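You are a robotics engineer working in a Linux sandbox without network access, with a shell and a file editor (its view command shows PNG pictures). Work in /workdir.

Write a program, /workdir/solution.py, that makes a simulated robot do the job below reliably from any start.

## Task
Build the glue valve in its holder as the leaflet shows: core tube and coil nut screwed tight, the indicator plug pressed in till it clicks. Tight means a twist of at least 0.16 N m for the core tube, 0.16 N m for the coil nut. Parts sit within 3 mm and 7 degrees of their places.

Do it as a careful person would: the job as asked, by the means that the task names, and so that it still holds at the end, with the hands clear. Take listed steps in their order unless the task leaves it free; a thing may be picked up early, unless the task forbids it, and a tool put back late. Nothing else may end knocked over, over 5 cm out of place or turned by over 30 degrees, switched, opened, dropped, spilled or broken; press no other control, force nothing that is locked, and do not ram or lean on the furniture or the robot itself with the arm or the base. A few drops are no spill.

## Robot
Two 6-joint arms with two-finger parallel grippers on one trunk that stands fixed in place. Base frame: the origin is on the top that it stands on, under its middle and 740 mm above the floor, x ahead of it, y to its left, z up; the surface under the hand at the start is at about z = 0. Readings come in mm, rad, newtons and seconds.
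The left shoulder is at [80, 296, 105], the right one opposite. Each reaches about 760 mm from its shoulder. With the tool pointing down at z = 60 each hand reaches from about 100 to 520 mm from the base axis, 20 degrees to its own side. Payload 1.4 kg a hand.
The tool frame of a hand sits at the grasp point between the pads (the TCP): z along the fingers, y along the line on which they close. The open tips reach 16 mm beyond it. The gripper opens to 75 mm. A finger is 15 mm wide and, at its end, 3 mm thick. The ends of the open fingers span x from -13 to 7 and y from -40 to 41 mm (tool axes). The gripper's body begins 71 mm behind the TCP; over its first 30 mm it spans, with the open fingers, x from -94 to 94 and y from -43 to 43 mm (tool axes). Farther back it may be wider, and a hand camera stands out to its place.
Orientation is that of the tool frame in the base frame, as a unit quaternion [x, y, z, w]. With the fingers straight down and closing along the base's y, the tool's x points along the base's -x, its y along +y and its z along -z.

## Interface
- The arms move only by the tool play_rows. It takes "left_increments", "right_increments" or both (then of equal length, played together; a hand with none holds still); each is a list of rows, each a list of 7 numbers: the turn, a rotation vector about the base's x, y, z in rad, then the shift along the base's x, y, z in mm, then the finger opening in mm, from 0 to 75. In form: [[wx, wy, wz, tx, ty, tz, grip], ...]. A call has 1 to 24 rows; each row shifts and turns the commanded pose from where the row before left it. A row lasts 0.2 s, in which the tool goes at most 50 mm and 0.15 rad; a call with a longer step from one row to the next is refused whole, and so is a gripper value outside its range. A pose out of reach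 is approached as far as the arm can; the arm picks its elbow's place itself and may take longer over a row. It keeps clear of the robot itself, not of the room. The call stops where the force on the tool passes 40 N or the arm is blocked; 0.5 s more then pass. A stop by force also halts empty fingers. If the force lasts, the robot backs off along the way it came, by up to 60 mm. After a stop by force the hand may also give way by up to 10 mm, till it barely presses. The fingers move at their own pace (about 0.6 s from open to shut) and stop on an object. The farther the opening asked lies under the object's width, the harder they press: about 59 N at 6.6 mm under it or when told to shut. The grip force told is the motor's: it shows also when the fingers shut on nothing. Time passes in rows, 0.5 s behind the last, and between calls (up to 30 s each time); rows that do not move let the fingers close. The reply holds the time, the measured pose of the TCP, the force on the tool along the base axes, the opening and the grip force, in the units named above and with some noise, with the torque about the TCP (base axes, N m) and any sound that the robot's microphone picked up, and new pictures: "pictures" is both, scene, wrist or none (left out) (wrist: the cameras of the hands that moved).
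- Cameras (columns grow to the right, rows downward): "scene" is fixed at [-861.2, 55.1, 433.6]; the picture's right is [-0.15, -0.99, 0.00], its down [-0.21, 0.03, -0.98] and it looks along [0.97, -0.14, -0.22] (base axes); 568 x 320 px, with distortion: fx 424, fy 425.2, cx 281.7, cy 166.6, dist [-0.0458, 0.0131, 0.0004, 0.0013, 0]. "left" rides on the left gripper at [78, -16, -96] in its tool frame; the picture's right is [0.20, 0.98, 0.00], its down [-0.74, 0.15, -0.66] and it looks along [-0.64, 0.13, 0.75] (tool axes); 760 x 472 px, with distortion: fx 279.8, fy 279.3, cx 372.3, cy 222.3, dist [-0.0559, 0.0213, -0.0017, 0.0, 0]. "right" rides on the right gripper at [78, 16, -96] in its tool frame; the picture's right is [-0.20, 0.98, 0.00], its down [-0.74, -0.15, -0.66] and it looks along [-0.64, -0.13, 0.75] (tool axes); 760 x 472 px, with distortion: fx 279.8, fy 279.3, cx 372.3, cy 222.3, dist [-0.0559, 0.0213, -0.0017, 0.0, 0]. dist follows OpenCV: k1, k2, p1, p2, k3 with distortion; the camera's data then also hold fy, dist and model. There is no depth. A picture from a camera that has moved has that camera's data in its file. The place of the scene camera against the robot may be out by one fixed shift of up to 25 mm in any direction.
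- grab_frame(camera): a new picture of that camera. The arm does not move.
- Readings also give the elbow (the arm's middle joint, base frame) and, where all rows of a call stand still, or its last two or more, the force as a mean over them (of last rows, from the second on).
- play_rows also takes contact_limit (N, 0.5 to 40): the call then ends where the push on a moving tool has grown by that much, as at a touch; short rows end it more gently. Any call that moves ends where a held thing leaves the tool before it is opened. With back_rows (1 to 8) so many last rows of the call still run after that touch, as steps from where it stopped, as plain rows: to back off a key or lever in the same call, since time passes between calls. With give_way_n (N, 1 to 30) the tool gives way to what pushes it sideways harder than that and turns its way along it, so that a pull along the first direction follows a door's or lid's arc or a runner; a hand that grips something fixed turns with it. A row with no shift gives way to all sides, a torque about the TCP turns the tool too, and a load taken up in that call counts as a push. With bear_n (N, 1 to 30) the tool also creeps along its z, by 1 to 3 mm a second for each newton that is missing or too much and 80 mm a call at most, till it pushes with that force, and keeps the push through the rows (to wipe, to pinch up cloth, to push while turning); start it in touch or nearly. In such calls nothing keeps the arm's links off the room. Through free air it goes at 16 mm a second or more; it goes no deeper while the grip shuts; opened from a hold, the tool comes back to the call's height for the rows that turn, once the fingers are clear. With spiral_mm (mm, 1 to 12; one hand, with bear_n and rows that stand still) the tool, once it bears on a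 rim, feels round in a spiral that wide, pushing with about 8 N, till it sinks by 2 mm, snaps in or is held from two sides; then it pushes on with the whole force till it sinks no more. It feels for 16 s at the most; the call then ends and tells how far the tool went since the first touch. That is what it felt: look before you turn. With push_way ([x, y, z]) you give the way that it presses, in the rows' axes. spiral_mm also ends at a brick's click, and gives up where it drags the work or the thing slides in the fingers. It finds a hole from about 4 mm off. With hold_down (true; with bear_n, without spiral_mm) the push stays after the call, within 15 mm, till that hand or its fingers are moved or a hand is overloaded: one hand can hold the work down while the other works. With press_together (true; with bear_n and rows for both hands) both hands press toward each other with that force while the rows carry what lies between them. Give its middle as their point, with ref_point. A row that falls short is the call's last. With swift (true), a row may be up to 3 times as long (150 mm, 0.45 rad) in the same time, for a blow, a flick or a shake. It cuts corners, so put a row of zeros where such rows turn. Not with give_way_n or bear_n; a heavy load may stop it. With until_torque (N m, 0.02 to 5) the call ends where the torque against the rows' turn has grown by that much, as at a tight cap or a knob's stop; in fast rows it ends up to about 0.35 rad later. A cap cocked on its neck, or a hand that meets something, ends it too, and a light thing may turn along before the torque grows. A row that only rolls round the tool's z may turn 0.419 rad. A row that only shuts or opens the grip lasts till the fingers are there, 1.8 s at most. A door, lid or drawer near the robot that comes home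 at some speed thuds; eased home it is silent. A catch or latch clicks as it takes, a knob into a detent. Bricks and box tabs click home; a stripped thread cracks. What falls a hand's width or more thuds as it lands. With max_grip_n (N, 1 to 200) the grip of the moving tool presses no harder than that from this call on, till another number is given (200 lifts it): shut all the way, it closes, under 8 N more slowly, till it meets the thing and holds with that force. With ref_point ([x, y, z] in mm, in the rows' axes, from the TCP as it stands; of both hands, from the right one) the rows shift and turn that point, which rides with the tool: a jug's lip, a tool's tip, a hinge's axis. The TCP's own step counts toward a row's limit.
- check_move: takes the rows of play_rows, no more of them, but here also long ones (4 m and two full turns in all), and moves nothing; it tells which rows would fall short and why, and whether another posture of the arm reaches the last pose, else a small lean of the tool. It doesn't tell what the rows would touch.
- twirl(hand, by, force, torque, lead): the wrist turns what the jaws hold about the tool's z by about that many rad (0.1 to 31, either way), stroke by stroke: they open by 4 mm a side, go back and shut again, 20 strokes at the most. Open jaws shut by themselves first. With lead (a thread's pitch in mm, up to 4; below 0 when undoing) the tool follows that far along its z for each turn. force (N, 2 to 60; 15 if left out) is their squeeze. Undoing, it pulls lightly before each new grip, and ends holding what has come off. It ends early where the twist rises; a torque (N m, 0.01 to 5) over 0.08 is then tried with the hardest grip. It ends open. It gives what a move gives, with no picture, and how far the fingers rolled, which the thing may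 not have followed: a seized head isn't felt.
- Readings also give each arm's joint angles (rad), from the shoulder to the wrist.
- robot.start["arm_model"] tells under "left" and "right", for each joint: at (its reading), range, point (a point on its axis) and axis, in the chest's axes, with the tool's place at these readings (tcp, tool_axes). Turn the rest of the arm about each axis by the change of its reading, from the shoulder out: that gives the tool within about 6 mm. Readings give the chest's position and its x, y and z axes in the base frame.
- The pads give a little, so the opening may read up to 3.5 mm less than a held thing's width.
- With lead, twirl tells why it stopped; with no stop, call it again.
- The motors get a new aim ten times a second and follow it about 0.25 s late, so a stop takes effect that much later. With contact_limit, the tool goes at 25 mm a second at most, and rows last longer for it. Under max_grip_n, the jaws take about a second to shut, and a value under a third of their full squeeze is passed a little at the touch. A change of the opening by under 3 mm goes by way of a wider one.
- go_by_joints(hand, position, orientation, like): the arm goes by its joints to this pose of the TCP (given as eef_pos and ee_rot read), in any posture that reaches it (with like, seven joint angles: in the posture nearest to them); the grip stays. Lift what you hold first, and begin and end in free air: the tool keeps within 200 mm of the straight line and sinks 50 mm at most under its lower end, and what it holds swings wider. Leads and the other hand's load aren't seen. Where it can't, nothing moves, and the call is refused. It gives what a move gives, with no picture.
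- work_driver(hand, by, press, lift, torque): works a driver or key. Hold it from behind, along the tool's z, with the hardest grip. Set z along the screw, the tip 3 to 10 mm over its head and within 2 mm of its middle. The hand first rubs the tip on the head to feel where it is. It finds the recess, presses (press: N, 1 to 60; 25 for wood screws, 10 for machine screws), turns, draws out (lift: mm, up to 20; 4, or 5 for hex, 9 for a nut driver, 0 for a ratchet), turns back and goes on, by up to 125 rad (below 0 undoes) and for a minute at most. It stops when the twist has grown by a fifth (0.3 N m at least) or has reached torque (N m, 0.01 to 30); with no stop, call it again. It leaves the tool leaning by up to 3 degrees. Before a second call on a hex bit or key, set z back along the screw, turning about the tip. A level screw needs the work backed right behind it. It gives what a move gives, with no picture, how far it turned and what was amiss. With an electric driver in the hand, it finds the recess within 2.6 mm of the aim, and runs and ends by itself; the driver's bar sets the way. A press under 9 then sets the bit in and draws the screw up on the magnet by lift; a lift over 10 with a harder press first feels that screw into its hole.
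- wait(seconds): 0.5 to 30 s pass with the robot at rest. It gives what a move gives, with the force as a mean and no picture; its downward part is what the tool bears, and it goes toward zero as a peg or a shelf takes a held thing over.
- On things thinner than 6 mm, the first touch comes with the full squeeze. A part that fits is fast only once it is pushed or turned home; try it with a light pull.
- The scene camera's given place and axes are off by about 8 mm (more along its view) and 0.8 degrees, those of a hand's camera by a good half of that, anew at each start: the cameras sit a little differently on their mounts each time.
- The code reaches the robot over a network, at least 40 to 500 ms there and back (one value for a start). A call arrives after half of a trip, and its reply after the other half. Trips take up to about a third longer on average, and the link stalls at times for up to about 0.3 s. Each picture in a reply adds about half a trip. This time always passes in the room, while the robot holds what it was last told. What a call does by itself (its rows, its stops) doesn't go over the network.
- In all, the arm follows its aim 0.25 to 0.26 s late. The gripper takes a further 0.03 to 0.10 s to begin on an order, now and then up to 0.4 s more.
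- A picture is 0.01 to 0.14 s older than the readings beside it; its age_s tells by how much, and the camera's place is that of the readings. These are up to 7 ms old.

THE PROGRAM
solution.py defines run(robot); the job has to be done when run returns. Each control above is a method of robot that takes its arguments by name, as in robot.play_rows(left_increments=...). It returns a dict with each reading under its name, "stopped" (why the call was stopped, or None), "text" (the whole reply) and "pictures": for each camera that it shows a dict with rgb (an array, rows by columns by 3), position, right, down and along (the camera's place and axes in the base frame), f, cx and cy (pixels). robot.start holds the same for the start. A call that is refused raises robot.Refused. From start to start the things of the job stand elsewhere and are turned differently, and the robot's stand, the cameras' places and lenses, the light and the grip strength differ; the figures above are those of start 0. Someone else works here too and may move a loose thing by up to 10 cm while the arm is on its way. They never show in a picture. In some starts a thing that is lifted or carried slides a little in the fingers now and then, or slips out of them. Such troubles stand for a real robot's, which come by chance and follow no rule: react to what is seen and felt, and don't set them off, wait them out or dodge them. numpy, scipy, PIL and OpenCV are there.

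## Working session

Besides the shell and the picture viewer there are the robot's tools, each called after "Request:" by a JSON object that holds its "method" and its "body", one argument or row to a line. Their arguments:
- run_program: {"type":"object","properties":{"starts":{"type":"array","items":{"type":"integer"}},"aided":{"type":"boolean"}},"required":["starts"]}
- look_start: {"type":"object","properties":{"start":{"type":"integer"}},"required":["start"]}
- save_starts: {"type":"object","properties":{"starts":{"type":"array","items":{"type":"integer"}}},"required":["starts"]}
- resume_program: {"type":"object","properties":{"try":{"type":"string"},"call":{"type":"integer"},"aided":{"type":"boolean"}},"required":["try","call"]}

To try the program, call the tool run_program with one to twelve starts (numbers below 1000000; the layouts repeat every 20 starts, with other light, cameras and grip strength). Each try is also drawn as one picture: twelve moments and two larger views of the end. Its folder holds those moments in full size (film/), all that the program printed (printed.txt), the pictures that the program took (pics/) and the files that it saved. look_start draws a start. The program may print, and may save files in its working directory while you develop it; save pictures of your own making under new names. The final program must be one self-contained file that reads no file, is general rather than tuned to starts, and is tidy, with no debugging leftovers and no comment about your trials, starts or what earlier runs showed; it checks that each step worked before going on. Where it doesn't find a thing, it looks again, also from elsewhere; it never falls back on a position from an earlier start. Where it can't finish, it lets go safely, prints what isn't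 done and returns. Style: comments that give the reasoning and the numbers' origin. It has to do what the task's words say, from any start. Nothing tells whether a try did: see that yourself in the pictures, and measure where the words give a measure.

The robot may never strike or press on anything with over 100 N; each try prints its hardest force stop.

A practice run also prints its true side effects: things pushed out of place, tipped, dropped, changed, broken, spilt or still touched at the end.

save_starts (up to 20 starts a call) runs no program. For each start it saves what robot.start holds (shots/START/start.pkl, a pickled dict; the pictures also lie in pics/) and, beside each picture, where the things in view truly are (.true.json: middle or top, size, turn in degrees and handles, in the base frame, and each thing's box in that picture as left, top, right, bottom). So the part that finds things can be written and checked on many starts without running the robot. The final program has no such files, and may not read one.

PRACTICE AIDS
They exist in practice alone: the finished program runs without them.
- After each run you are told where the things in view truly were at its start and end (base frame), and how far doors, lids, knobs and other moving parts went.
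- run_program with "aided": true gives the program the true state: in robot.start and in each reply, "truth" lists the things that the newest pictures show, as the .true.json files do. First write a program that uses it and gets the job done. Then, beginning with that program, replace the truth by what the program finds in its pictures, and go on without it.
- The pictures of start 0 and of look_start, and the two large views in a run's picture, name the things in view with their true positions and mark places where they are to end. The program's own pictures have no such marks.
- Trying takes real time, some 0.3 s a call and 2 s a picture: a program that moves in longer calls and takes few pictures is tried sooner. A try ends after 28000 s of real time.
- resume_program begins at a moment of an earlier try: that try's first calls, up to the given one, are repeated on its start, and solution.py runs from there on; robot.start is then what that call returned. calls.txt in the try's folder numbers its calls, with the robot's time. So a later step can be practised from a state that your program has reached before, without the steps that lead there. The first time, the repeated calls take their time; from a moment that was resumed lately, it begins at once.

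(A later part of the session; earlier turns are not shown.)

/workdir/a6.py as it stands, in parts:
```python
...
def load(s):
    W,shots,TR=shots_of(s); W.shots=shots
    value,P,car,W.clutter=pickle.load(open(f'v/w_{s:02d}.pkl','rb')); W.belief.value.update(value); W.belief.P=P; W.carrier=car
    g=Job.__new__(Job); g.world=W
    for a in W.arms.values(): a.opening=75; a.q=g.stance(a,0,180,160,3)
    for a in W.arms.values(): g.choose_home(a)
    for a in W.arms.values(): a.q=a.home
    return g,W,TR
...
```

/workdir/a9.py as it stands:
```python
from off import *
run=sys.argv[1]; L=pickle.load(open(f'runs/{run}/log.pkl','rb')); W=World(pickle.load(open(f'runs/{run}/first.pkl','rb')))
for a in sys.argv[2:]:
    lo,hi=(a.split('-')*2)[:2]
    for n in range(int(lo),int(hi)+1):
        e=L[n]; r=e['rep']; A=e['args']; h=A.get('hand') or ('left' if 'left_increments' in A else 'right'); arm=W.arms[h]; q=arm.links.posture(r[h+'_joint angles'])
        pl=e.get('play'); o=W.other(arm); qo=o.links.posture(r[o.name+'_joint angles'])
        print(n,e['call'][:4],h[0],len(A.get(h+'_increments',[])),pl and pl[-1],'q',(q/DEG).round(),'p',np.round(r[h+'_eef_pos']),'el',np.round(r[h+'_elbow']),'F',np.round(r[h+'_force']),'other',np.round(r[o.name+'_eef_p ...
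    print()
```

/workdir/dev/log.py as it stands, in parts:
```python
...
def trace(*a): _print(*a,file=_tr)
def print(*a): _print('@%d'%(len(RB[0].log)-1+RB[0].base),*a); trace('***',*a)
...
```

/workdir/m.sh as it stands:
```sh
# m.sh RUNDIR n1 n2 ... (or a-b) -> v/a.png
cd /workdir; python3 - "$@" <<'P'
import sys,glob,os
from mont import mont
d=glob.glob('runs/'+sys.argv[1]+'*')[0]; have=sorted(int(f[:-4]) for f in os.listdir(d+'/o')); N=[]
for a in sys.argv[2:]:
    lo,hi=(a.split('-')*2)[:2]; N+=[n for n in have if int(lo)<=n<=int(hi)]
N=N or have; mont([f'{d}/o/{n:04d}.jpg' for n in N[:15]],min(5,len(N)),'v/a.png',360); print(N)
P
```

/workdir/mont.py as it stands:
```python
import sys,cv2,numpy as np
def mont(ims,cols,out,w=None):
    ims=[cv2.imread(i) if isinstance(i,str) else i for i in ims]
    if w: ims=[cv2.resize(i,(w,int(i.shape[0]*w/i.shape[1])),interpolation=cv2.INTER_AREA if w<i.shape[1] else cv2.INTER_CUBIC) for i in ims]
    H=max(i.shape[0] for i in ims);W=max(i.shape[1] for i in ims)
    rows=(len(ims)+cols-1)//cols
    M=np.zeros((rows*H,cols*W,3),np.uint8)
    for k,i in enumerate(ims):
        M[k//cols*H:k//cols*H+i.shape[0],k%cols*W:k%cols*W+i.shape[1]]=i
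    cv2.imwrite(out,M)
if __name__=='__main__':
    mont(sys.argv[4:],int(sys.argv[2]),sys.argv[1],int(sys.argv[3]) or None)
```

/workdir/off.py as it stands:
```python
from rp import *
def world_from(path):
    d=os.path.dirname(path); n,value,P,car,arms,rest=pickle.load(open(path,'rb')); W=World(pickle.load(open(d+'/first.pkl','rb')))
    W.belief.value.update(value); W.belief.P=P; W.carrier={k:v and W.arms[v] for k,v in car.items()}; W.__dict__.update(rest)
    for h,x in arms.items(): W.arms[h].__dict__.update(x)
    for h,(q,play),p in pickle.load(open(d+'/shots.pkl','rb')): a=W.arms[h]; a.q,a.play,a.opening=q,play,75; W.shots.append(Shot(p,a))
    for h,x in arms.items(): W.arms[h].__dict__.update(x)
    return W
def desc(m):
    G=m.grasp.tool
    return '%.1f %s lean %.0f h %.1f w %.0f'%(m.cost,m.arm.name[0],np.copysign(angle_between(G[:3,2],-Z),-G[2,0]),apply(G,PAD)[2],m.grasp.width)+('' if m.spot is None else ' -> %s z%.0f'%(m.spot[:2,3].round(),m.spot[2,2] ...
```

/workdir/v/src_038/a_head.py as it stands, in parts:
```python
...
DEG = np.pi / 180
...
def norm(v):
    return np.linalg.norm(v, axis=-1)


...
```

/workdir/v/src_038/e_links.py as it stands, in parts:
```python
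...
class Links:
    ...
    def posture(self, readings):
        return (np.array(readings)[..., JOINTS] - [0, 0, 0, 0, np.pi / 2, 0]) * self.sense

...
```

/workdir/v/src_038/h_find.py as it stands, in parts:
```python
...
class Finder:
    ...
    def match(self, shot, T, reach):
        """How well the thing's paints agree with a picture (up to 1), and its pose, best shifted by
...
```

```bash
cd /workdir && cut -c1-220 runs/038_start45/trace.txt | tail -42 | head -32; python3 a9.py 038_start45 112-130
```

```text
*** ok body 80 26.0 0
CHECKPOINT nozzle 80
plan nozzle 4.9 left lean 0.0 at [449. 254.   0.] None
85 l expect nozzle noz=0.70/0.6 |  z -0.0 tilt 0.0 | true [449, 254, 17] foot 0 tilt 0 yaw -118
88 l expect nozzle noz=0.55/0.9 |  z -0.0 tilt 0.0 | true [449, 254, 17] foot 0 tilt 0 yaw -118
93 l expect nozzle noz=0.58/0.7 |  z -0.0 tilt 0.0 | true [449, 254, 17] foot 0 tilt 0 yaw -118
95 l seize nozzle noz=0.52/0.6 |  z -0.0 tilt 0.1 | true [449, 254, 17] foot 0 tilt 1 yaw -118
97 l expect nozzle noz=0.55/0.6 |  z 29.8 tilt 0.2 | true [449, 254, 47] foot 30 tilt 1 yaw -118
101 l expect nozzle hol=0.64/1.2 noz=0.58/1.0 bod=0.57/0.3 | xy [0.79 0.09] depth -31.1 sd [0.44 0.68 0.85] z 71.7 tilt 0.6 | true [325, 29, 88] foot 71 tilt 1 yaw 86
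104 r witnesses nozzle hol=0.60/1.0 noz=0.75/0.8 bod=0.51/1.1 | xy [0.59 0.13] depth -31.5 sd [0.44 0.5  0.45] z 71.6 tilt 0.6 | true [325, 29, 88] foot 71 tilt 1 yaw 86
112 l hover nozzle hol=0.64/1.5 noz=0.54/0.6 bod=0.57/0.4 | xy [ 0.7  -0.09] depth -3.6 sd [0.21 0.36 0.52] z 43.7 tilt 0.4 | true [325, 29, 61] foot 44 tilt 1 yaw 88
113 r hover nozzle hol=0.59/0.6 bod=0.49/0.4 noz=0.62/0.5 | xy [ 0.77 -0.07] depth -3.5 sd [0.22 0.32 0.4 ] z 43.5 tilt 0.4 | true [325, 29, 61] foot 44 tilt 1 yaw 88
117 l hover nozzle hol=0.64/1.4 noz=0.49/0.5 bod=0.57/0.3 | xy [0.3  0.27] depth -3.4 sd [0.18 0.29 0.41] z 43.5 tilt 0.2 | true [325, 29, 61] foot 44 tilt 1 yaw 88
118 r hover nozzle hol=0.59/0.5 bod=0.47/0.3 noz=0.66/0.2 | xy [0.31 0.28] depth -3.4 sd [0.2  0.28 0.35] z 43.5 tilt 0.2 | true [325, 29, 61] foot 44 tilt 1 yaw 88
120 l insert nozzle hol=0.62/1.5 noz=0.51/2.3 bod=0.57/0.4 | xy [ 9.59 -1.26] depth 2.5 sd [0.4  2.41 3.99] z 40.8 tilt 32.4 | true [325, 30, 53] foot 36 tilt 2 yaw 88
*** ! play_rows None ['left hand out of reach, approached as far as the arm can: row 4 (row 4: the arm would meet the other arm; short by 17.0 mm and 0.122 rad)']
*** nozzle: the left arm stopped: it fell short of its aim
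124 l recover nozzle hol=0.80/2.3 bod=0.21/1.1 noz=0.44/1.9 | xy [7.06 5.88] depth 12.5 sd [0.76 1.39 4.28] z 28.2 tilt 13.8 | true [329, 27, 60] foot 41 tilt 26 yaw 105
*** nozzle: a move leaves the reach of the left arm
128 l recover nozzle hol=0.77/1.2 bod=0.21/1.4 noz=0.44/0.4 | xy [7.64 6.64] depth 13.4 sd [0.71 1.15 3.94] z 27.2 tilt 13.4 | true [329, 27, 61] foot 42 tilt 26 yaw 106
*** nozzle: a move leaves the reach of the left arm
129 l recover nozzle hol=0.78/1.0 bod=0.26/1.4 noz=0.33/0.3 | xy [7.72 6.71] depth 13.4 sd [0.71 1.15 3.94] z 27.2 tilt 13.4 | true [329, 27, 61] foot 42 tilt 26 yaw 106
*** nozzle: a move leaves the reach of the left arm
130 l recover nozzle hol=0.77/1.1 bod=0.25/1.7 noz=0.33/0.5 | xy [7.82 6.78] depth 13.3 sd [0.71 1.15 3.94] z 27.3 tilt 13.4 | true [329, 27, 61] foot 42 tilt 26 yaw 106
*** nozzle: a move leaves the reach of the left arm
131 l recover nozzle hol=0.78/1.0 bod=0.22/1.6 noz=0.34/0.5 | xy [7.99 6.89] depth 13.3 sd [0.71 1.15 3.94] z 27.3 tilt 13.4 | true [329, 26, 61] foot 42 tilt 26 yaw 106
*** nozzle: a move leaves the reach of the left arm
132 l recover nozzle hol=0.77/1.6 bod=0.18/1.4 noz=0.36/0.4 | xy [8.25 6.96] depth 13.7 sd [0.63 0.95 3.28] z 26.9 tilt 13.6 | true [330, 26, 61] foot 42 tilt 26 yaw 106
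*** nozzle: a move leaves the reach of the left arm
133 l recover nozzle hol=0.78/1.0 bod=0.23/1.7 noz=0.36/0.3 | xy [8.5  7.11] depth 13.9 sd [0.58 0.82 2.88] z 26.8 tilt 13.6 | true [330, 26, 61] foot 42 tilt 26 yaw 106
*** nozzle: a move leaves the reach of the left arm
134 l recover nozzle hol=0.77/0.9 bod=0.27/1.7 noz=0.33/0.3 | xy [8.69 7.2 ] depth 13.8 sd [0.58 0.82 2.88] z 26.9 tilt 13.6 | true [330, 26, 61] foot 42 tilt 26 yaw 107
112 play l 1 picture q [-50.  31.  73.  76.   1.  46.] p [323.  31.  87.] el [161. 179. 331.] F [-0.  0.  0.] other [ 237. -142.  164.] 
113 play r 1 picture q [ 43. -46. 136.  39.  -5. -27.] p [ 237. -142.  164.] el [ -63. -415.  290.] F [ 0.  0. -0.] other [323.  31.  87.] 
114 go_b l 0 None q [-50.  31.  73.  76.   1.  46.] p [323.  31.  87.] el [161. 179. 331.] F [2. 1. 0.] other [ 237. -142.  164.] 
115 play l 3 pulse q [-50.  31.  73.  76.   0.  45.] p [323.  31.  87.] el [161. 179. 331.] F [-0. -1.  0.] other [ 237. -142.  164.] 
116 play l 3 pulse q [-50.  31.  73.  76.   0.  45.] p [324.  31.  87.] el [161. 179. 331.] F [ 0. -2.  0.] other [ 237. -142.  164.] 
117 play l 1 picture q [-50.  31.  73.  76.   0.  45.] p [324.  31.  87.] el [161. 179. 331.] F [-0.  0.  0.] other [ 237. -142.  164.] 
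118 play r 1 picture q [ 43. -46. 136.  39.  -5. -27.] p [ 237. -142.  164.] el [ -63. -415.  290.] F [-0. -0. -0.] other [324.  31.  87.] 
119 play l 13 follow q [-50.  33.  73.  76.   0.  45.] p [323.  32.  79.] el [164. 175. 327.] F [-1.  2.  1.] other [ 237. -142.  164.] 
120 play l 1 picture q [-50.  33.  73.  76.   0.  45.] p [323.  32.  79.] el [164. 175. 327.] F [-0.  1.  4.] other [ 237. -142.  164.] 
121 play l 5 follow q [-50.  32.  73.  76.   0.  45.] p [323.  31.  82.] el [162. 177. 329.] F [ 2. -2.  0.] other [ 237. -142.  164.] 
122 go_b l 0 None q [-50.  32.  73.  76.   0.  45.] p [323.  32.  82.] el [162. 177. 329.] F [-0.  0. -1.] other [ 237. -142.  164.] 
123 play l 6 None q [-57.  47.  55.  90. -16.  30.] p [324.  18.  82.] el [175. 122. 287.] F [-20.  28.   3.] other [ 237. -142.  164.] 
124 play l 1 picture q [-57.  47.  54.  90. -16.  30.] p [324.  17.  82.] el [175. 122. 286.] F [-16.  23.   4.] other [ 237. -142.  164.] 
125 play r 24 None q [-59. -12. 108.  81.   1.   3.] p [ 154. -457.  157.] el [  41. -269.  363.] F [-0.  3. -2.] other [324.  16.  83.] 
126 play r 1 follow q [-59. -12. 108.  81.   1.   3.] p [ 153. -456.  157.] el [  42. -269.  363.] F [ 0.  2. -2.] other [324.  16.  83.] 
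127 go_b r 0 None q [-59. -12. 108.  81.   1.   3.] p [ 154. -456.  157.] el [  41. -269.  363.] F [ 0. -1.  0.] other [324.  16.  83.] 
128 play l 1 picture q [-57.  47.  54.  90. -17.  30.] p [324.  16.  83.] el [175. 122. 286.] F [-15.  22.   5.] other [ 154. -456.  157.] 
129 play l 1 picture q [-57.  47.  54.  90. -17.  30.] p [324.  16.  83.] el [175. 122. 286.] F [-14.  21.   5.] other [ 154. -456.  157.] 
130 play l 1 picture q [-57.  47.  54.  90. -17.  30.] p [324.  16.  83.] el [175. 122. 286.] F [-14.  21.   5.] other [ 154. -456.  157.] 
```

```bash
cd /workdir && grep -n -A40 'CHECKPOINT needle' runs/038_start52/trace.txt | cut -c1-200; python3 a9.py 038_start52 188-202;  ./m.sh 038_start52 188-230
```

```text
81:CHECKPOINT needle 189
82-*** plan needle 90.2 left lean -135.0 at [173. 264.   6.] [258. 309.   6.]
83-195 l expect needle hol=0.49/0.9 nee=0.42/2.0 |  z 6.4 tilt 90.0 | true [143, 248, 6] foot 0 tilt 90 yaw -58
84-199 l expect needle nee=0.15/3.2 |  z 6.4 tilt 90.0 | true [71, 252, 6] foot -3 tilt 90 yaw 109
85-*** needle: the needle is not seen where it was
86-find needle 1 None ([71.0, 252.0, 6.0], 90)
87-207 lookout (no needle)
88-lookout [174. 229.  10.] ('right', array([123.,  34., 139.]))
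89-find needle 2 None ([71.0, 252.0, 6.0], 90)
90-214 lookout (no needle)
91-lookout [174. 139.  10.] ('left', array([112., 202., 233.]))
92-find needle 3 None ([71.0, 252.0, 6.0], 90)
93-221 lookout (no needle)
94-lookout [174. 289.  10.] ('right', array([177.,  -2., 114.]))
95-find needle 4 None ([71.0, 252.0, 6.0], 90)
96-228 lookout (no needle)
97-lookout [174. 109.  10.] ('left', array([ 89., 131., 231.]))
98-find needle 5 None ([71.0, 252.0, 6.0], 90)
99-232 lookout (no needle)
100-lookout [204. 379.  10.] ('left', array([ 88., 312., 210.]))
101-find needle 6 None ([71.0, 252.0, 6.0], 90)
102-239 lookout (no needle)
103-lookout [174. 319.  10.] ('right', array([177.,  29., 116.]))
104-find needle 7 None ([71.0, 252.0, 6.0], 90)
105-246 lookout (no needle)
106-lookout [174. 139.  10.] ('left', array([110., 203., 231.]))
107-find needle 8 (np.float64(0.15), np.int64(1), array([218., 445.,   6.]), np.float64(0.0)) ([71.0, 252.0, 6.0], 90)
108-251 lookout (no needle)
109-lookout [221. 440.   6.] ('left', array([ 24., 493., 131.]))
110-find needle 9 (np.float64(0.18), np.int64(1), array([218., 445.,   6.]), np.float64(0.0)) ([71.0, 252.0, 6.0], 90)
111-255 lookout (no needle)
112-lookout [221. 440.   6.] ('left', array([179., 274., 179.]))
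113-find needle 10 (np.float64(0.2), np.int64(1), array([218., 445.,   6.]), np.float64(0.0)) ([71.0, 252.0, 6.0], 90)
114-259 lookout (no needle)
115-lookout [174. 109.  10.] ('left', array([ 89., 132., 231.]))
116-find needle 1 None ([71.0, 252.0, 6.0], 90)
117-265 lookout (no needle)
118-lookout [315. -76.  10.] ('right', array([ 247., -139.,  236.]))
119-find needle 2 None ([71.0, 252.0, 6.0], 90)
120-271 lookout (no needle)
121-lookout [315.  14.  10.] ('left', array([239.,  60., 232.]))
188 go_b r 0 None q [ 49.  26.  69.  83.   8. -17.] p [319. -57. 144.] el [ 149. -198.  343.] F [ 0. -1. -0.] other [228. 302. 157.] 
189 play r 1 picture q [ 49.  26.  69.  83.   8. -17.] p [319. -57. 144.] el [ 149. -198.  343.] F [0. 1. 0.] other [228. 302. 157.] 
190 play r 24 follow q [-58. -12. 107.  80.   1.   0.] p [ 159. -462.  159.] el [  41. -269.  363.] F [ 2. -1.  1.] other [228. 302. 157.] 
191 go_b r 0 None q [-58. -12. 107.  80.   1.   0.] p [ 159. -462.  159.] el [  41. -270.  363.] F [ 1.  1. -0.] other [228. 302. 157.] 
192 play l 1 fingers q [  3. -13. 109.  84.   2.   1.] p [228. 302. 157.] el [ 21. 298. 362.] F [-0.  0. -0.] other [ 159. -462.  159.] 
193 play l 9 follow q [ 10. -27. 133.  77.  19. -16.] p [169. 253. 107.] el [-38. 283. 340.] F [1. 0. 1.] other [ 159. -462.  159.] 
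194 go_b l 0 None q [ 10. -27. 133.  77.  19. -16.] p [169. 253. 107.] el [-39. 283. 340.] F [ 0. -0.  1.] other [ 159. -462.  159.] 
195 play l 1 picture q [ 10. -27. 133.  77.  19. -16.] p [169. 253. 107.] el [-39. 283. 340.] F [ 0. -0. -0.] other [ 159. -462.  159.] 
196 play l 20 follow q [  9.  16. 131.  77.  20. -16.] p [155. 246.  53.] el [153. 314. 358.] F [-1. -0.  0.] other [ 159. -462.  159.] 
197 play l 3 pulse q [  9.  16. 132.  78.  19. -16.] p [149. 246.  54.] el [153. 314. 358.] F [-0.  0. -1.] other [ 159. -462.  159.] 
198 play l 5 follow q [  8.  19. 133.  74.  19. -16.] p [148. 246.  42.] el [163. 315. 355.] F [0. 3. 5.] other [ 159. -462.  159.] 
199 play l 1 picture q [  8.  19. 133.  74.  19. -16.] p [148. 246.  42.] el [163. 315. 355.] F [0. 3. 5.] other [ 159. -462.  159.] 
200 play l 8 follow q [  9.  14. 131.  81.  19. -16.] p [152. 246.  66.] el [144. 313. 361.] F [-0.  0. -1.] other [ 159. -462.  159.] 
201 play l 21 follow q [  3. -13. 108.  85.   2.   2.] p [228. 304. 160.] el [ 23. 298. 363.] F [-1.  1. -2.] other [ 159. -462.  159.] 
202 go_b l 0 None q [  3. -13. 108.  85.   2.   2.] p [228. 304. 160.] el [ 23. 298. 363.] F [-1.  0. -0.] other [ 159. -462.  159.] 

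[189, 195, 199, 207, 214, 221, 228]
```

View /workdir/v/a.png

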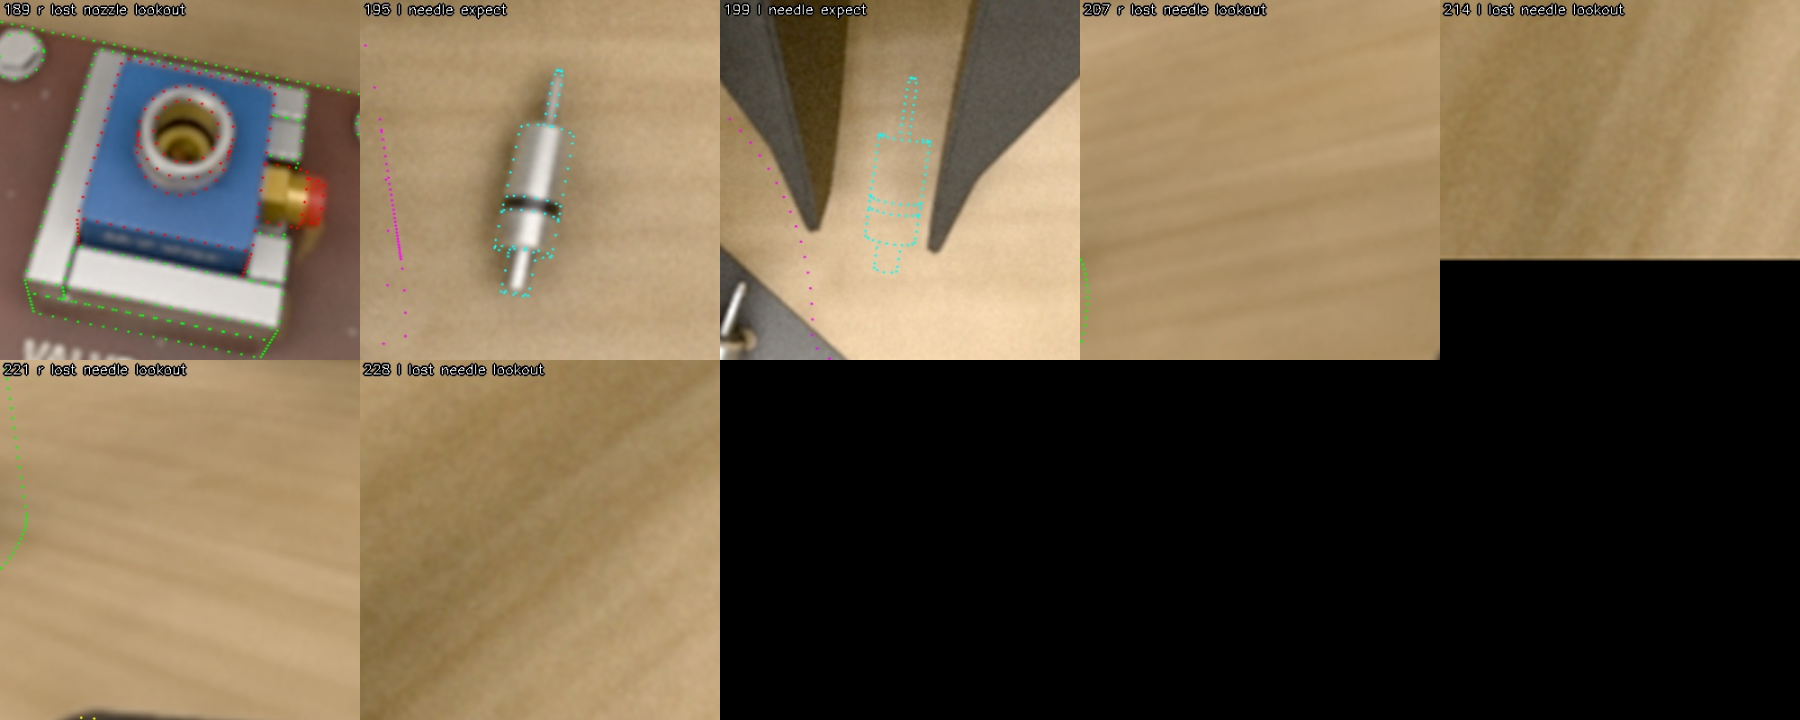

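```bash
cd /workdir && cat rp.py a9.py m.sh; ./m.sh 038_start45 112-128; python3 - <<'E'
from off import *
W=world_from('runs/038_start45/ck_nozzle.pkl')
for a in W.arms.values(): print(a.name,(a.links.range/DEG).round(1).tolist())
L=pickle.load(open('runs/038_start45/log.pkl','rb'))
for i in (120,123,124,128): print(i,(W.arms['left'].links.posture(L[i]['rep']['left_joint angles'])/DEG).round(1)); 
print(L[123]['args']); print(L[123]['rep']['text'][:1500])
E
```

```text
from lib import *
import os
SHORT={'valve body':'body','brass nozzle':'nozzle','armature needle':'needle','return spring':'spring','core tube':'tube','round coil':'coil','coil nut':'nut','indicator plug':'plug','valve parts block':'rack'}
def truth_pose(t):
    n=SHORT.get(t['name'],t['name']); c=np.array(t['centre']); R=turn(Z,t['yaw']+180*(n=='coil')); off={'body':7.3,'coil':13.5}.get(n,0)
    if t['tilt']>45: return pose(c)@R@turn(X,t['tilt'])@pose((0,0,-t['size'][2]/2))
    return pose(c)@R@pose((-off,0,-t['size'][2]/2))
def shots_of(s):
    L=survey(s); W=World(L[0]['rep']); shots=[]; P={h:[] for h in HANDS}; TR={}
    for e in L:
        for t in e['rep'].get('truth') or []: TR.setdefault(SHORT.get(t['name'],t['name']),t)
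    for e in L[1:]:
        r=e['rep']
        if 'left_eef_pos' not in r: continue
        for a in W.arms.values(): a.read(r)
        for h,p in r.get('pictures',{}).items():
            if h in HANDS and W.arms[h].opening>70 and len(P[h])<6: P[h].append(p); shots.append(Shot(p,W.arms[h]))
    for h in HANDS: W.learn_camera(W.arms[h],P[h])
    return W,shots,TR
if __name__=='__main__':
    W,shots,TR=shots_of(int(sys.argv[1])); mont([cv2.rotate(sh.rgb[:,:,::-1],cv2.ROTATE_180) for sh in shots],3,'v/a.png'); print(len(shots)); print({k:(t['centre'],t['tilt']) for k,t in TR.items()})
from off import *
run=sys.argv[1]; L=pickle.load(open(f'runs/{run}/log.pkl','rb')); W=World(pickle.load(open(f'runs/{run}/first.pkl','rb')))
for a in sys.argv[2:]:
    lo,hi=(a.split('-')*2)[:2]
    for n in range(int(lo),int(hi)+1):
        e=L[n]; r=e['rep']; A=e['args']; h=A.get('hand') or ('left' if 'left_increments' in A else 'right'); arm=W.arms[h]; q=arm.links.posture(r[h+'_joint angles'])
        pl=e.get('play'); o=W.other(arm); qo=o.links.posture(r[o.name+'_joint angles'])
        print(n,e['call'][:4],h[0],len(A.get(h+'_increments',[])),pl and pl[-1],'q',(q/DEG).round(),'p',np.round(r[h+'_eef_pos']),'el',np.round(r[h+'_elbow']),'F',np.round(r[h+'_force']),'other',np.round(r[o.name+'_eef_pos']),(r['stopped'] or '')[:90])
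    print()
# m.sh RUNDIR n1 n2 ... (or a-b) -> v/a.png
cd /workdir; python3 - "$@" <<'P'
import sys,glob,os
from mont import mont
d=glob.glob('runs/'+sys.argv[1]+'*')[0]; have=sorted(int(f[:-4]) for f in os.listdir(d+'/o')); N=[]
for a in sys.argv[2:]:
    lo,hi=(a.split('-')*2)[:2]; N+=[n for n in have if int(lo)<=n<=int(hi)]
N=N or have; mont([f'{d}/o/{n:04d}.jpg' for n in N[:15]],min(5,len(N)),'v/a.png',360); print(N)
P
[112, 113, 117, 118, 120, 124, 128]
right [[-148.0, 173.0], [-88.0, 118.0], [2.0, 175.0], [-88.0, 88.0], [-88.0, 88.0], [-118.0, 118.0]]
left [[-173.0, 148.0], [-88.0, 118.0], [2.0, 175.0], [-88.0, 88.0], [-88.0, 88.0], [-118.0, 118.0]]
120 [-50.2  32.6  73.3  76.3   0.2  45.4]
123 [-57.1  46.6  54.8  90.4 -16.2  30.5]
124 [-57.1  46.7  54.5  90.3 -16.3  30. ]
128 [-57.2  46.7  54.3  90.3 -16.5  30. ]
{'left_increments': [[0.0798223190347439, -0.08106146613217782, 0.022514359792000546, 10.546894056178246, -15.568923303209544, -2.6011367121056423, 0.0], [0.07027476210953074, -0.09002755824133457, 0.019856492100881376, 8.134051881680591, -16.052717827375204, -3.341315823557011, 0.0], [0.0601478406238431, -0.09811216250683935, 0.016319445988232085, 5.574951837285937, -16.206963006692717, -4.009875750686405, 0.0], [0.04957108878421041, -0.10520235918219407, 0.011928313209853733, 2.925561167995511, -16.011472124030945, -4.5882176057956485, 0.0], [0.0, 0.0, 0.0, 0.0, 0.0, 0.0, 0.0], [-0.010803644999990892, 0.01582705174556726, -0.0020869796260068246, -0.25010008473179823, 3.225612630155524, 5.244955190773055, 0.0]]}
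time_s: 236.6
left_eef_pos: [323.7, 17.6, 82.4]
left_ee_rot: [0.692, 0.701, 0.16, -0.066]
left_force: [-19.6, 27.8, 2.9]
left_moment: [-1.03, -0.49, 0.09]
left_opening: 11.8
left_grasp_force: 28.9
left_joint angles: [0.997, 0.813, 0.0, 0.956, 1.578, 1.854, -0.532]
left_elbow: [174.9, 122.0, 287.1]
left hand out of reach, approached as far as the arm can: row 4 (row 4: the arm would meet the other arm; short by 17.0 mm and 0.122 rad)
right_eef_pos: [237.2, -141.9, 163.9]
right_ee_rot: [-0.536, 0.728, 0.097, 0.415]
right_force: [0.6, -0.1, 0.0]
right_moment: [-0.02, 0.03, 0.0]
right_opening: 75.1
right_grasp_force: 0.0
right_joint angles: [0.752, -0.798, 0.0, 2.374, 0.688, 1.484, -0.476]
right_elbow: [-62.9, -415.0, 290.2]
left joints allow a turn about the tool's z of: [0.0, -2.793]
chest position: [-0.0, 0.1, 104.9]
chest axes: [[1.0, 0.0, 0.0001], [0.0, 1.0, 0.0], [-0.0001, 0.0, 1.0]]
```

View /workdir/v/a.png

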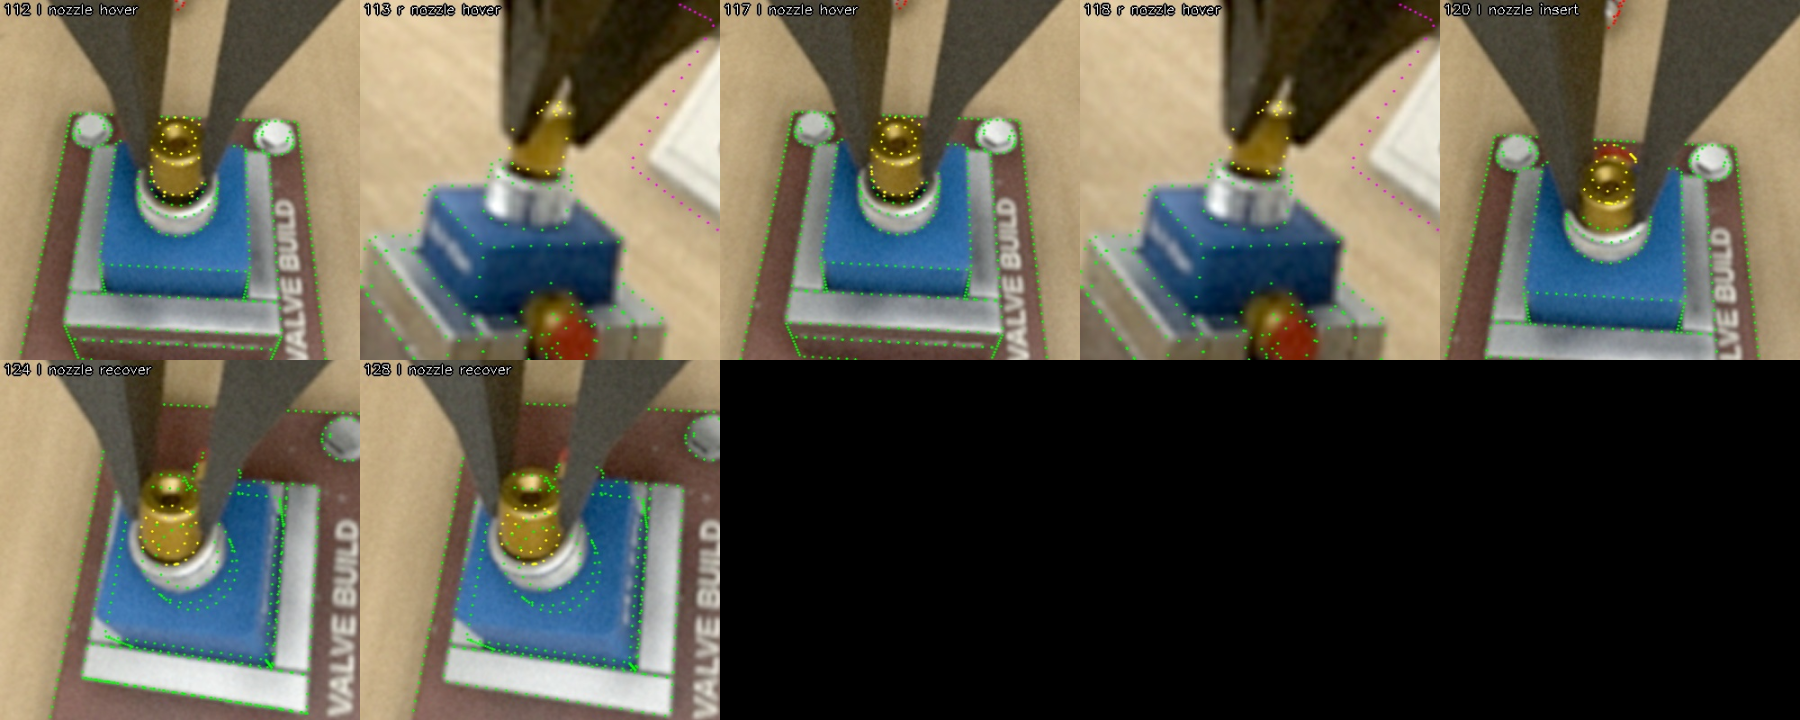

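```bash
cd /workdir && for s in 40 46 49 50 43 44 48 53; do echo -n "$s: "; for p in body nozzle needle spring tube coil nut plug; do echo -n "$p $(grep -c " insert $p" runs/038_start$s/trace.txt) "; done; echo " | $(grep CHECKPOINT runs/038_start$s/trace.txt | awk '{print $3}' | tr '\n' ' ')"; done; grep -h -E ' insert (tube|body)' runs/038_start{40,46,49,50,43,44,48,53}/trace.txt | cut -c1-200
```

```text
40: body 5 nozzle 1 needle 2 spring 1 tube 2 coil 2 nut 1 plug 2  | 44 140 192 267 303 524 574 900 937 
46: body 3 nozzle 1 needle 1 spring 1 tube 2 coil 2 nut 1 plug 2  | 44 103 159 243 288 490 534 810 852 
49: body 2 nozzle 1 needle 2 spring 1 tube 3 coil 2 nut 1 plug 2  | 44 133 174 265 308 532 621 943 984 
50: body 2 nozzle 5 needle 2 spring 1 tube 2 coil 2 nut 1 plug 2  | 50 84 254 289 350 599 689 978 1042 
43: body 2 nozzle 2 needle 2 spring 1 tube 3 coil 2 nut 1 plug 2  | 44 82 140 236 277 493 541 871 912 
44: body 4 nozzle 5 needle 2 spring 1 tube 2 coil 2 nut 1 plug 1  | 50 126 217 271 316 537 625 911 952 
48: body 2 nozzle 1 needle 2 spring 1 tube 2 coil 2 nut 1 plug 2  | 44 87 139 194 253 447 487 754 796 
53: body 2 nozzle 1 needle 2 spring 1 tube 2 coil 2 nut 1 plug 2  | 44 84 134 173 205 405 500 789 823 
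94 r insert body hol=0.62/5.6 bod=0.45/0.7 | xy [2.38 1.84] depth -0.9 sd [0.55 0.72 0.57] z 36.6 tilt 9.0 | true [392, -145, 56] foot 33 tilt 9 yaw -44
104 r insert body hol=0.58/5.4 bod=0.42/0.5 | xy [1.44 1.25] depth -2.0 sd [0.53 0.69 0.58] z 37.7 tilt 8.9 | true [393, -142, 56] foot 34 tilt 9 yaw -44
113 r insert body hol=0.64/4.7 bod=0.42/0.8 | xy [-0.18  1.43] depth -0.5 sd [0.23 0.28 0.36] z 36.3 tilt 8.1 | true [391, -144, 54] foot 32 tilt 8 yaw -42
134 r insert body hol=0.60/2.5 bod=0.40/0.7 | xy [ 0.6  -0.53] depth 4.4 sd [0.23 0.23 0.34] z 31.4 tilt 9.1 | true [392, -143, 49] foot 26 tilt 9 yaw -45
136 r insert body hol=0.62/1.8 bod=0.40/0.6 | xy [ 0.71 -0.16] depth 10.3 sd [0.22 0.25 0.37] z 25.6 tilt 0.6 | true [390, -143, 44] foot 26 tilt 0 yaw -45
342 r insert tube hol=0.67/1.1 tub=0.52/0.8 bod=0.64/1.1 | xy [-1.87 -0.23] depth -11.9 sd [0.24 0.26 0.58] z 72.7 tilt 1.0 | true [384, -137, 106] foot 73 tilt 1 yaw 174
350 r insert tube hol=0.66/1.2 tub=0.49/1.0 bod=0.60/1.0 | xy [-0.16  0.06] depth 5.9 sd [0.19 0.21 0.52] z 55.0 tilt 1.1 | true [385, -137, 88] foot 55 tilt 1 yaw 174
83 r insert body hol=0.61/1.8 bod=0.46/1.0 | xy [1.41 0.85] depth 1.6 sd [0.18 0.28 0.49] z 34.1 tilt 8.5 | true [390, -144, 55] foot 33 tilt 9 yaw -45
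97 r insert body hol=0.66/2.0 bod=0.46/0.8 | xy [-0.9 -0.5] depth 3.8 sd [0.2  0.22 0.48] z 32.0 tilt 8.5 | true [390, -140, 53] foot 30 tilt 9 yaw -45
99 r insert body hol=0.65/0.3 bod=0.47/0.6 | xy [-1.   -0.08] depth 10.9 sd [0.18 0.24 0.41] z 24.8 tilt 0.0 | true [390, -143, 45] foot 27 tilt 0 yaw -45
324 r insert tube hol=0.67/1.0 tub=0.62/0.6 bod=0.52/0.8 | xy [-0.42 -0.41] depth -16.7 sd [0.24 0.3  0.64] z 77.4 tilt 1.5 | true [385, -137, 111] foot 78 tilt 1 yaw -142
336 r insert tube hol=0.66/1.6 tub=0.57/0.5 bod=0.42/0.4 | xy [-0.37  0.08] depth 6.5 sd [0.19 0.27 0.61] z 54.2 tilt 1.0 | true [385, -137, 88] foot 55 tilt 1 yaw -143
127 r insert body hol=0.59/1.8 bod=0.46/1.2 | xy [0.76 0.29] depth 4.0 sd [0.18 0.22 0.48] z 31.9 tilt 9.0 | true [374, -175, 50] foot 28 tilt 9 yaw -90
129 r insert body hol=0.65/1.1 bod=0.46/0.6 | xy [ 0.29 -0.07] depth 9.4 sd [0.15 0.24 0.45] z 26.5 tilt 0.6 | true [375, -177, 45] foot 26 tilt 1 yaw -90
341 r insert tube hol=0.71/0.6 tub=0.57/0.5 bod=0.61/0.5 | xy [ 0.37 -2.74] depth -23.4 sd [0.39 0.24 0.36] z 84.5 tilt 0.4 | true [372, -170, 117] foot 84 tilt 0 yaw 48
369 r insert tube hol=0.70/3.2 tub=0.56/0.3 bod=0.62/0.7 | xy [0.7 0. ] depth -16.3 sd [0.28 0.19 0.28] z 77.3 tilt 0.4 | true [374, -170, 110] foot 77 tilt 0 yaw 48
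382 r insert tube hol=0.72/0.4 tub=0.50/0.4 bod=0.54/2.0 | xy [0.14 0.1 ] depth 6.1 sd [0.24 0.15 0.24] z 55.0 tilt 0.7 | true [375, -170, 88] foot 55 tilt 0 yaw 48
78 l insert body hol=0.70/1.4 bod=0.53/0.8 | xy [0.72 0.64] depth 7.4 sd [0.19 0.33 0.4 ] z 28.4 tilt 7.8 | true [374, 24, 48] foot 26 tilt 8 yaw -90
80 l insert body hol=0.67/1.2 bod=0.47/0.6 | xy [ 0.38 -0.04] depth 10.0 sd [0.16 0.29 0.42] z 25.8 tilt 0.5 | true [375, 23, 45] foot 26 tilt 1 yaw -90
426 l insert tube hol=0.60/1.2 tub=0.53/0.4 bod=0.53/0.4 | xy [ 0.21 -0.62] depth -16.0 sd [0.24 0.28 0.53] z 76.8 tilt 1.5 | true [375, 28, 110] foot 77 tilt 1 yaw -167
438 l insert tube hol=0.63/2.4 tub=0.55/0.7 bod=0.52/1.3 | xy [-0.97 -0.15] depth 6.1 sd [0.18 0.22 0.5 ] z 54.7 tilt 1.2 | true [375, 30, 88] foot 55 tilt 1 yaw -167
76 r insert body hol=0.64/2.6 bod=0.35/1.0 | xy [-0.06  0.67] depth 5.5 sd [0.21 0.28 0.52] z 30.2 tilt 8.2 | true [324, -25, 50] foot 28 tilt 8 yaw -90
78 r insert body hol=0.61/1.4 bod=0.36/0.7 | xy [-0.61  0.31] depth 10.0 sd [0.19 0.31 0.48] z 25.8 tilt 0.6 | true [325, -27, 45] foot 27 tilt 1 yaw -89
318 r insert tube hol=0.57/0.6 tub=0.53/0.6 bod=0.45/0.8 | xy [ 1.57 -0.81] depth -14.0 sd [0.31 0.31 0.37] z 75.1 tilt 0.7 | true [325, -21, 107] foot 74 tilt 1 yaw -63
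330 r insert tube hol=0.57/1.2 tub=0.54/0.4 bod=0.39/0.6 | xy [-0.18 -0.14] depth 5.4 sd [0.25 0.25 0.32] z 55.7 tilt 1.0 | true [325, -19, 88] foot 55 tilt 1 yaw -63
332 r insert tube hol=0.58/1.0 tub=0.53/0.4 bod=0.38/1.3 | xy [ 0.2  -0.63] depth 5.1 sd [0.26 0.26 0.32] z 55.9 tilt 0.1 | true [324, -20, 88] foot 55 tilt 1 yaw -63
86 l insert body hol=0.71/3.2 bod=0.51/0.5 | xy [1.42 0.4 ] depth 0.2 sd [0.17 0.45 0.32] z 35.6 tilt 8.1 | true [374, -76, 55] foot 33 tilt 8 yaw -89
101 l insert body hol=0.69/1.8 bod=0.53/0.8 | xy [ 1.05 -3.31] depth -0.2 sd [0.15 0.29 0.23] z 36.1 tilt 9.2 | true [374, -76, 55] foot 33 tilt 9 yaw -89
120 l insert body hol=0.68/2.2 bod=0.54/0.5 | xy [-0.31  0.08] depth 5.9 sd [0.14 0.23 0.24] z 30.0 tilt 8.4 | true [374, -79, 48] foot 25 tilt 9 yaw -89
122 l insert body hol=0.70/1.5 bod=0.51/0.4 | xy [ 0.45 -0.42] depth 10.3 sd [0.13 0.24 0.22] z 25.6 tilt 0.7 | true [374, -77, 44] foot 26 tilt 1 yaw -90
372 r insert tube hol=0.63/0.7 tub=0.61/0.6 bod=0.52/0.6 | xy [ 0.83 -1.25] depth -13.0 sd [0.28 0.23 0.33] z 74.0 tilt 2.0 | true [374, -71, 108] foot 75 tilt 2 yaw -75
388 r insert tube hol=0.63/0.9 tub=0.59/0.7 bod=0.54/0.7 | xy [-0.52  0.07] depth 6.6 sd [0.25 0.18 0.31] z 54.3 tilt 0.9 | true [375, -70, 88] foot 55 tilt 0 yaw -75
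81 l insert body hol=0.59/1.2 bod=0.44/1.0 | xy [0.39 0.2 ] depth 6.7 sd [0.21 0.34 0.54] z 29.2 tilt 7.3 | true [374, 124, 48] foot 26 tilt 7 yaw -90
83 l insert body hol=0.61/1.2 bod=0.43/0.8 | xy [-0.31 -0.  ] depth 9.5 sd [0.19 0.3  0.57] z 26.4 tilt 0.4 | true [375, 123, 45] foot 27 tilt 0 yaw -89
286 l insert tube hol=0.63/1.9 tub=0.46/0.8 bod=0.42/0.8 | xy [ 0.07 -1.82] depth -15.8 sd [0.33 0.25 0.35] z 77.0 tilt 0.5 | true [373, 130, 109] foot 76 tilt 0 yaw 113
298 l insert tube hol=0.63/2.0 tub=0.40/0.6 bod=0.38/1.0 | xy [ 0.2  -0.36] depth 5.8 sd [0.29 0.21 0.35] z 55.5 tilt 1.2 | true [375, 130, 88] foot 55 tilt 1 yaw 112
78 l insert body hol=0.66/1.2 bod=0.57/0.8 | xy [0.62 0.31] depth 7.1 sd [0.19 0.32 0.42] z 28.7 tilt 7.6 | true [374, 124, 48] foot 26 tilt 8 yaw -90
80 l insert body hol=0.69/1.4 bod=0.52/0.7 | xy [-0.01 -0.03] depth 9.7 sd [0.17 0.28 0.42] z 26.1 tilt 0.4 | true [375, 123, 45] foot 26 tilt 0 yaw -89
246 l insert tube hol=0.63/0.7 tub=0.58/0.2 bod=0.51/0.8 | xy [ 0.37 -0.59] depth -15.6 sd [0.33 0.24 0.34] z 76.7 tilt 0.1 | true [374, 130, 109] foot 77 tilt 0 yaw 41
255 l insert tube hol=0.65/0.5 tub=0.60/0.4 bod=0.48/0.5 | xy [0.03 0.06] depth 5.7 sd [0.28 0.2  0.3 ] z 55.3 tilt 1.0 | true [375, 130, 88] foot 55 tilt 1 yaw 40
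```

```bash
cd /workdir && cat > a17.py <<'E'
# believed tilt of the held/working part against the true one, and largest force per part
import sys,re,glob,pickle,numpy as np
for d in sorted(glob.glob('runs/'+sys.argv[1]+'*')):
    out=[]
    for l in open(d+'/trace.txt'):
        m=re.match(r'(\d+) (\w) (\w+) (\w+) .* z (\S+) tilt (\S+) \| true \[.*\] foot (\S+) tilt (\S+)',l)
        if m and (abs(float(m[6])-float(m[8]))>4 or float(m[8])<20 and abs(float(m[5])-float(m[7]))>3.2): out.append(f'{m[1]}:{m[3]}:{m[4]} z{m[5]}/{m[7]} t{m[6]}/{m[8]}')
    try:
        L=pickle.load(open(d+'/log.pkl','rb')); F={}
        for i,e in enumerate(L):
            for h in('left','right'):
                f=np.linalg.norm(e['rep'][h+'_force'])
                if f>F.get(e['tag'],(0,))[0]: F[e['tag']]=(round(f),i)
        print(d[5:],' '.join(f'{k or "survey"}:{v[0]}@{v[1]}' for k,v in F.items() if v[0]>11))
    except Exception as e: print(d,e)
    print('     ',' | '.join(out[:12]))
E
python3 a17.py 038; python3 a17.py 036
```

```text
038_start40 
      90:hover:body z41.4/38 t7.2/7 | 91:hover:body z41.5/38 t7.2/7 | 94:insert:body z36.6/33 t9.0/9 | 101:hover:body z41.2/38 t6.7/6 | 104:insert:body z37.7/34 t8.9/9 | 109:hover:body z41.7/37 t7.5/8 | 110:hover:body z41.8/37 t7.5/8 | 113:insert:body z36.3/32 t8.1/8 | 119:hover:body z41.2/37 t6.6/6 | 120:hover:body z41.1/37 t6.6/6 | 124:hover:body z41.6/38 t7.1/7 | 125:hover:body z41.6/38 t7.1/7
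038_start43 
      
038_start44 
      91:witnesses:body z38.4/34 t8.3/8 | 116:hover:body z40.4/37 t6.8/7 | 117:hover:body z40.6/37 t6.8/7 | 120:insert:body z30.0/25 t8.4/9
038_start45 nozzle:34@123
      71:hover:body z41.7/38 t7.2/7 | 120:insert:nozzle z40.8/36 t32.4/2 | 124:recover:nozzle z28.2/41 t13.8/26 | 128:recover:nozzle z27.2/42 t13.4/26 | 129:recover:nozzle z27.2/42 t13.4/26 | 130:recover:nozzle z27.3/42 t13.4/26 | 131:recover:nozzle z27.3/42 t13.4/26 | 132:recover:nozzle z26.9/42 t13.6/26 | 133:recover:nozzle z26.8/42 t13.6/26 | 134:recover:nozzle z26.9/42 t13.6/26 | 135:recover:nozzle z26.9/42 t13.6/26 | 136:recover:nozzle z27.0/42 t13.6/26
038_start46 
      163:expect:needle z5.9/-4 t87.3/110 | 166:expect:needle z5.8/-4 t87.4/110 | 170:expect:needle z5.9/-4 t87.4/110 | 173:seize:needle z5.9/-4 t87.4/109 | 175:expect:needle z37.0/26 t87.9/109 | 177:recover:needle z65.4/55 t88.4/109 | 181:put_down:needle z18.9/7 t90.0/107 | 184:put_down:needle z6.8/-5 t89.9/107
038_start48 
      
038_start49 
      112:hover:body z41.3/38 t6.7/7 | 124:hover:body z41.4/38 t6.8/7 | 127:insert:body z31.9/28 t9.0/9 | 178:expect:needle z0.3/-3 t86.7/96 | 181:expect:needle z0.3/-3 t86.7/96 | 196:expect:needle z0.3/-3 t86.7/96
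038_start50 tube:17@390
      370:expect:tube z27.9/14 t0.5/0 | 372:recover:tube z53.2/39 t0.7/1 | 376:put_down:tube z13.9/0 t0.1/0 | 390:put_down:tube z13.2/0 t0.5/0 | 394:put_down:tube z14.3/0 t0.6/0
038_start52 
      
038_start53 
      
036_start17 
      75:insert:body z36.6/33 t8.5/9 | 82:hover:body z41.0/37 t7.0/7 | 85:insert:body z36.4/32 t8.4/8 | 94:hover:body z41.6/38 t6.8/7 | 97:insert:body z36.4/32 t8.4/8 | 114:insert:body z31.7/28 t9.4/9 | 178:insert:nozzle z38.1/38 t0.4/5
036_start18 coil:22@422
      
036_start19 
      928:expect:plug z108.4/105 t1.2/3
036_start25 
      73:hover:body z41.5/38 t7.4/7 | 76:insert:body z29.5/26 t7.6/8
036_start26 
      169:expect:needle z9.6/-4 t95.4/110 | 177:expect:needle z2.2/-4 t78.3/110 | 185:expect:needle z1.0/-4 t80.7/110 | 188:expect:needle z1.2/-4 t80.8/110 | 641:insert:coil z88.2/85 t3.4/4
036_start27 
      
036_start30 
      96:witnesses:body z40.8/36 t9.1/9 | 117:hover:body z41.0/37 t6.7/7 | 118:hover:body z41.0/37 t6.7/7 | 121:insert:body z36.4/32 t8.8/9 | 129:hover:body z41.7/38 t6.3/6 | 130:hover:body z41.7/38 t6.3/6 | 142:hover:body z41.1/37 t6.5/7 | 143:hover:body z41.3/37 t6.5/7 | 147:recover:body z60.6/49 t14.6/19 | 154:put_down:body z11.3/8 t0.1/5 | 156:put_down:body z2.2/-1 t0.2/5 | 194:hover:body z43.2/40 t7.7/8
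036_start31 
      
036_start32 
      84:hover:body z42.3/39 t7.2/7 | 87:insert:body z36.4/33 t8.0/8 | 92:hover:body z41.3/38 t7.5/8
036_start33 
      75:hover:body z41.5/38 t7.4/8 | 78:insert:body z30.6/27 t8.1/9
```

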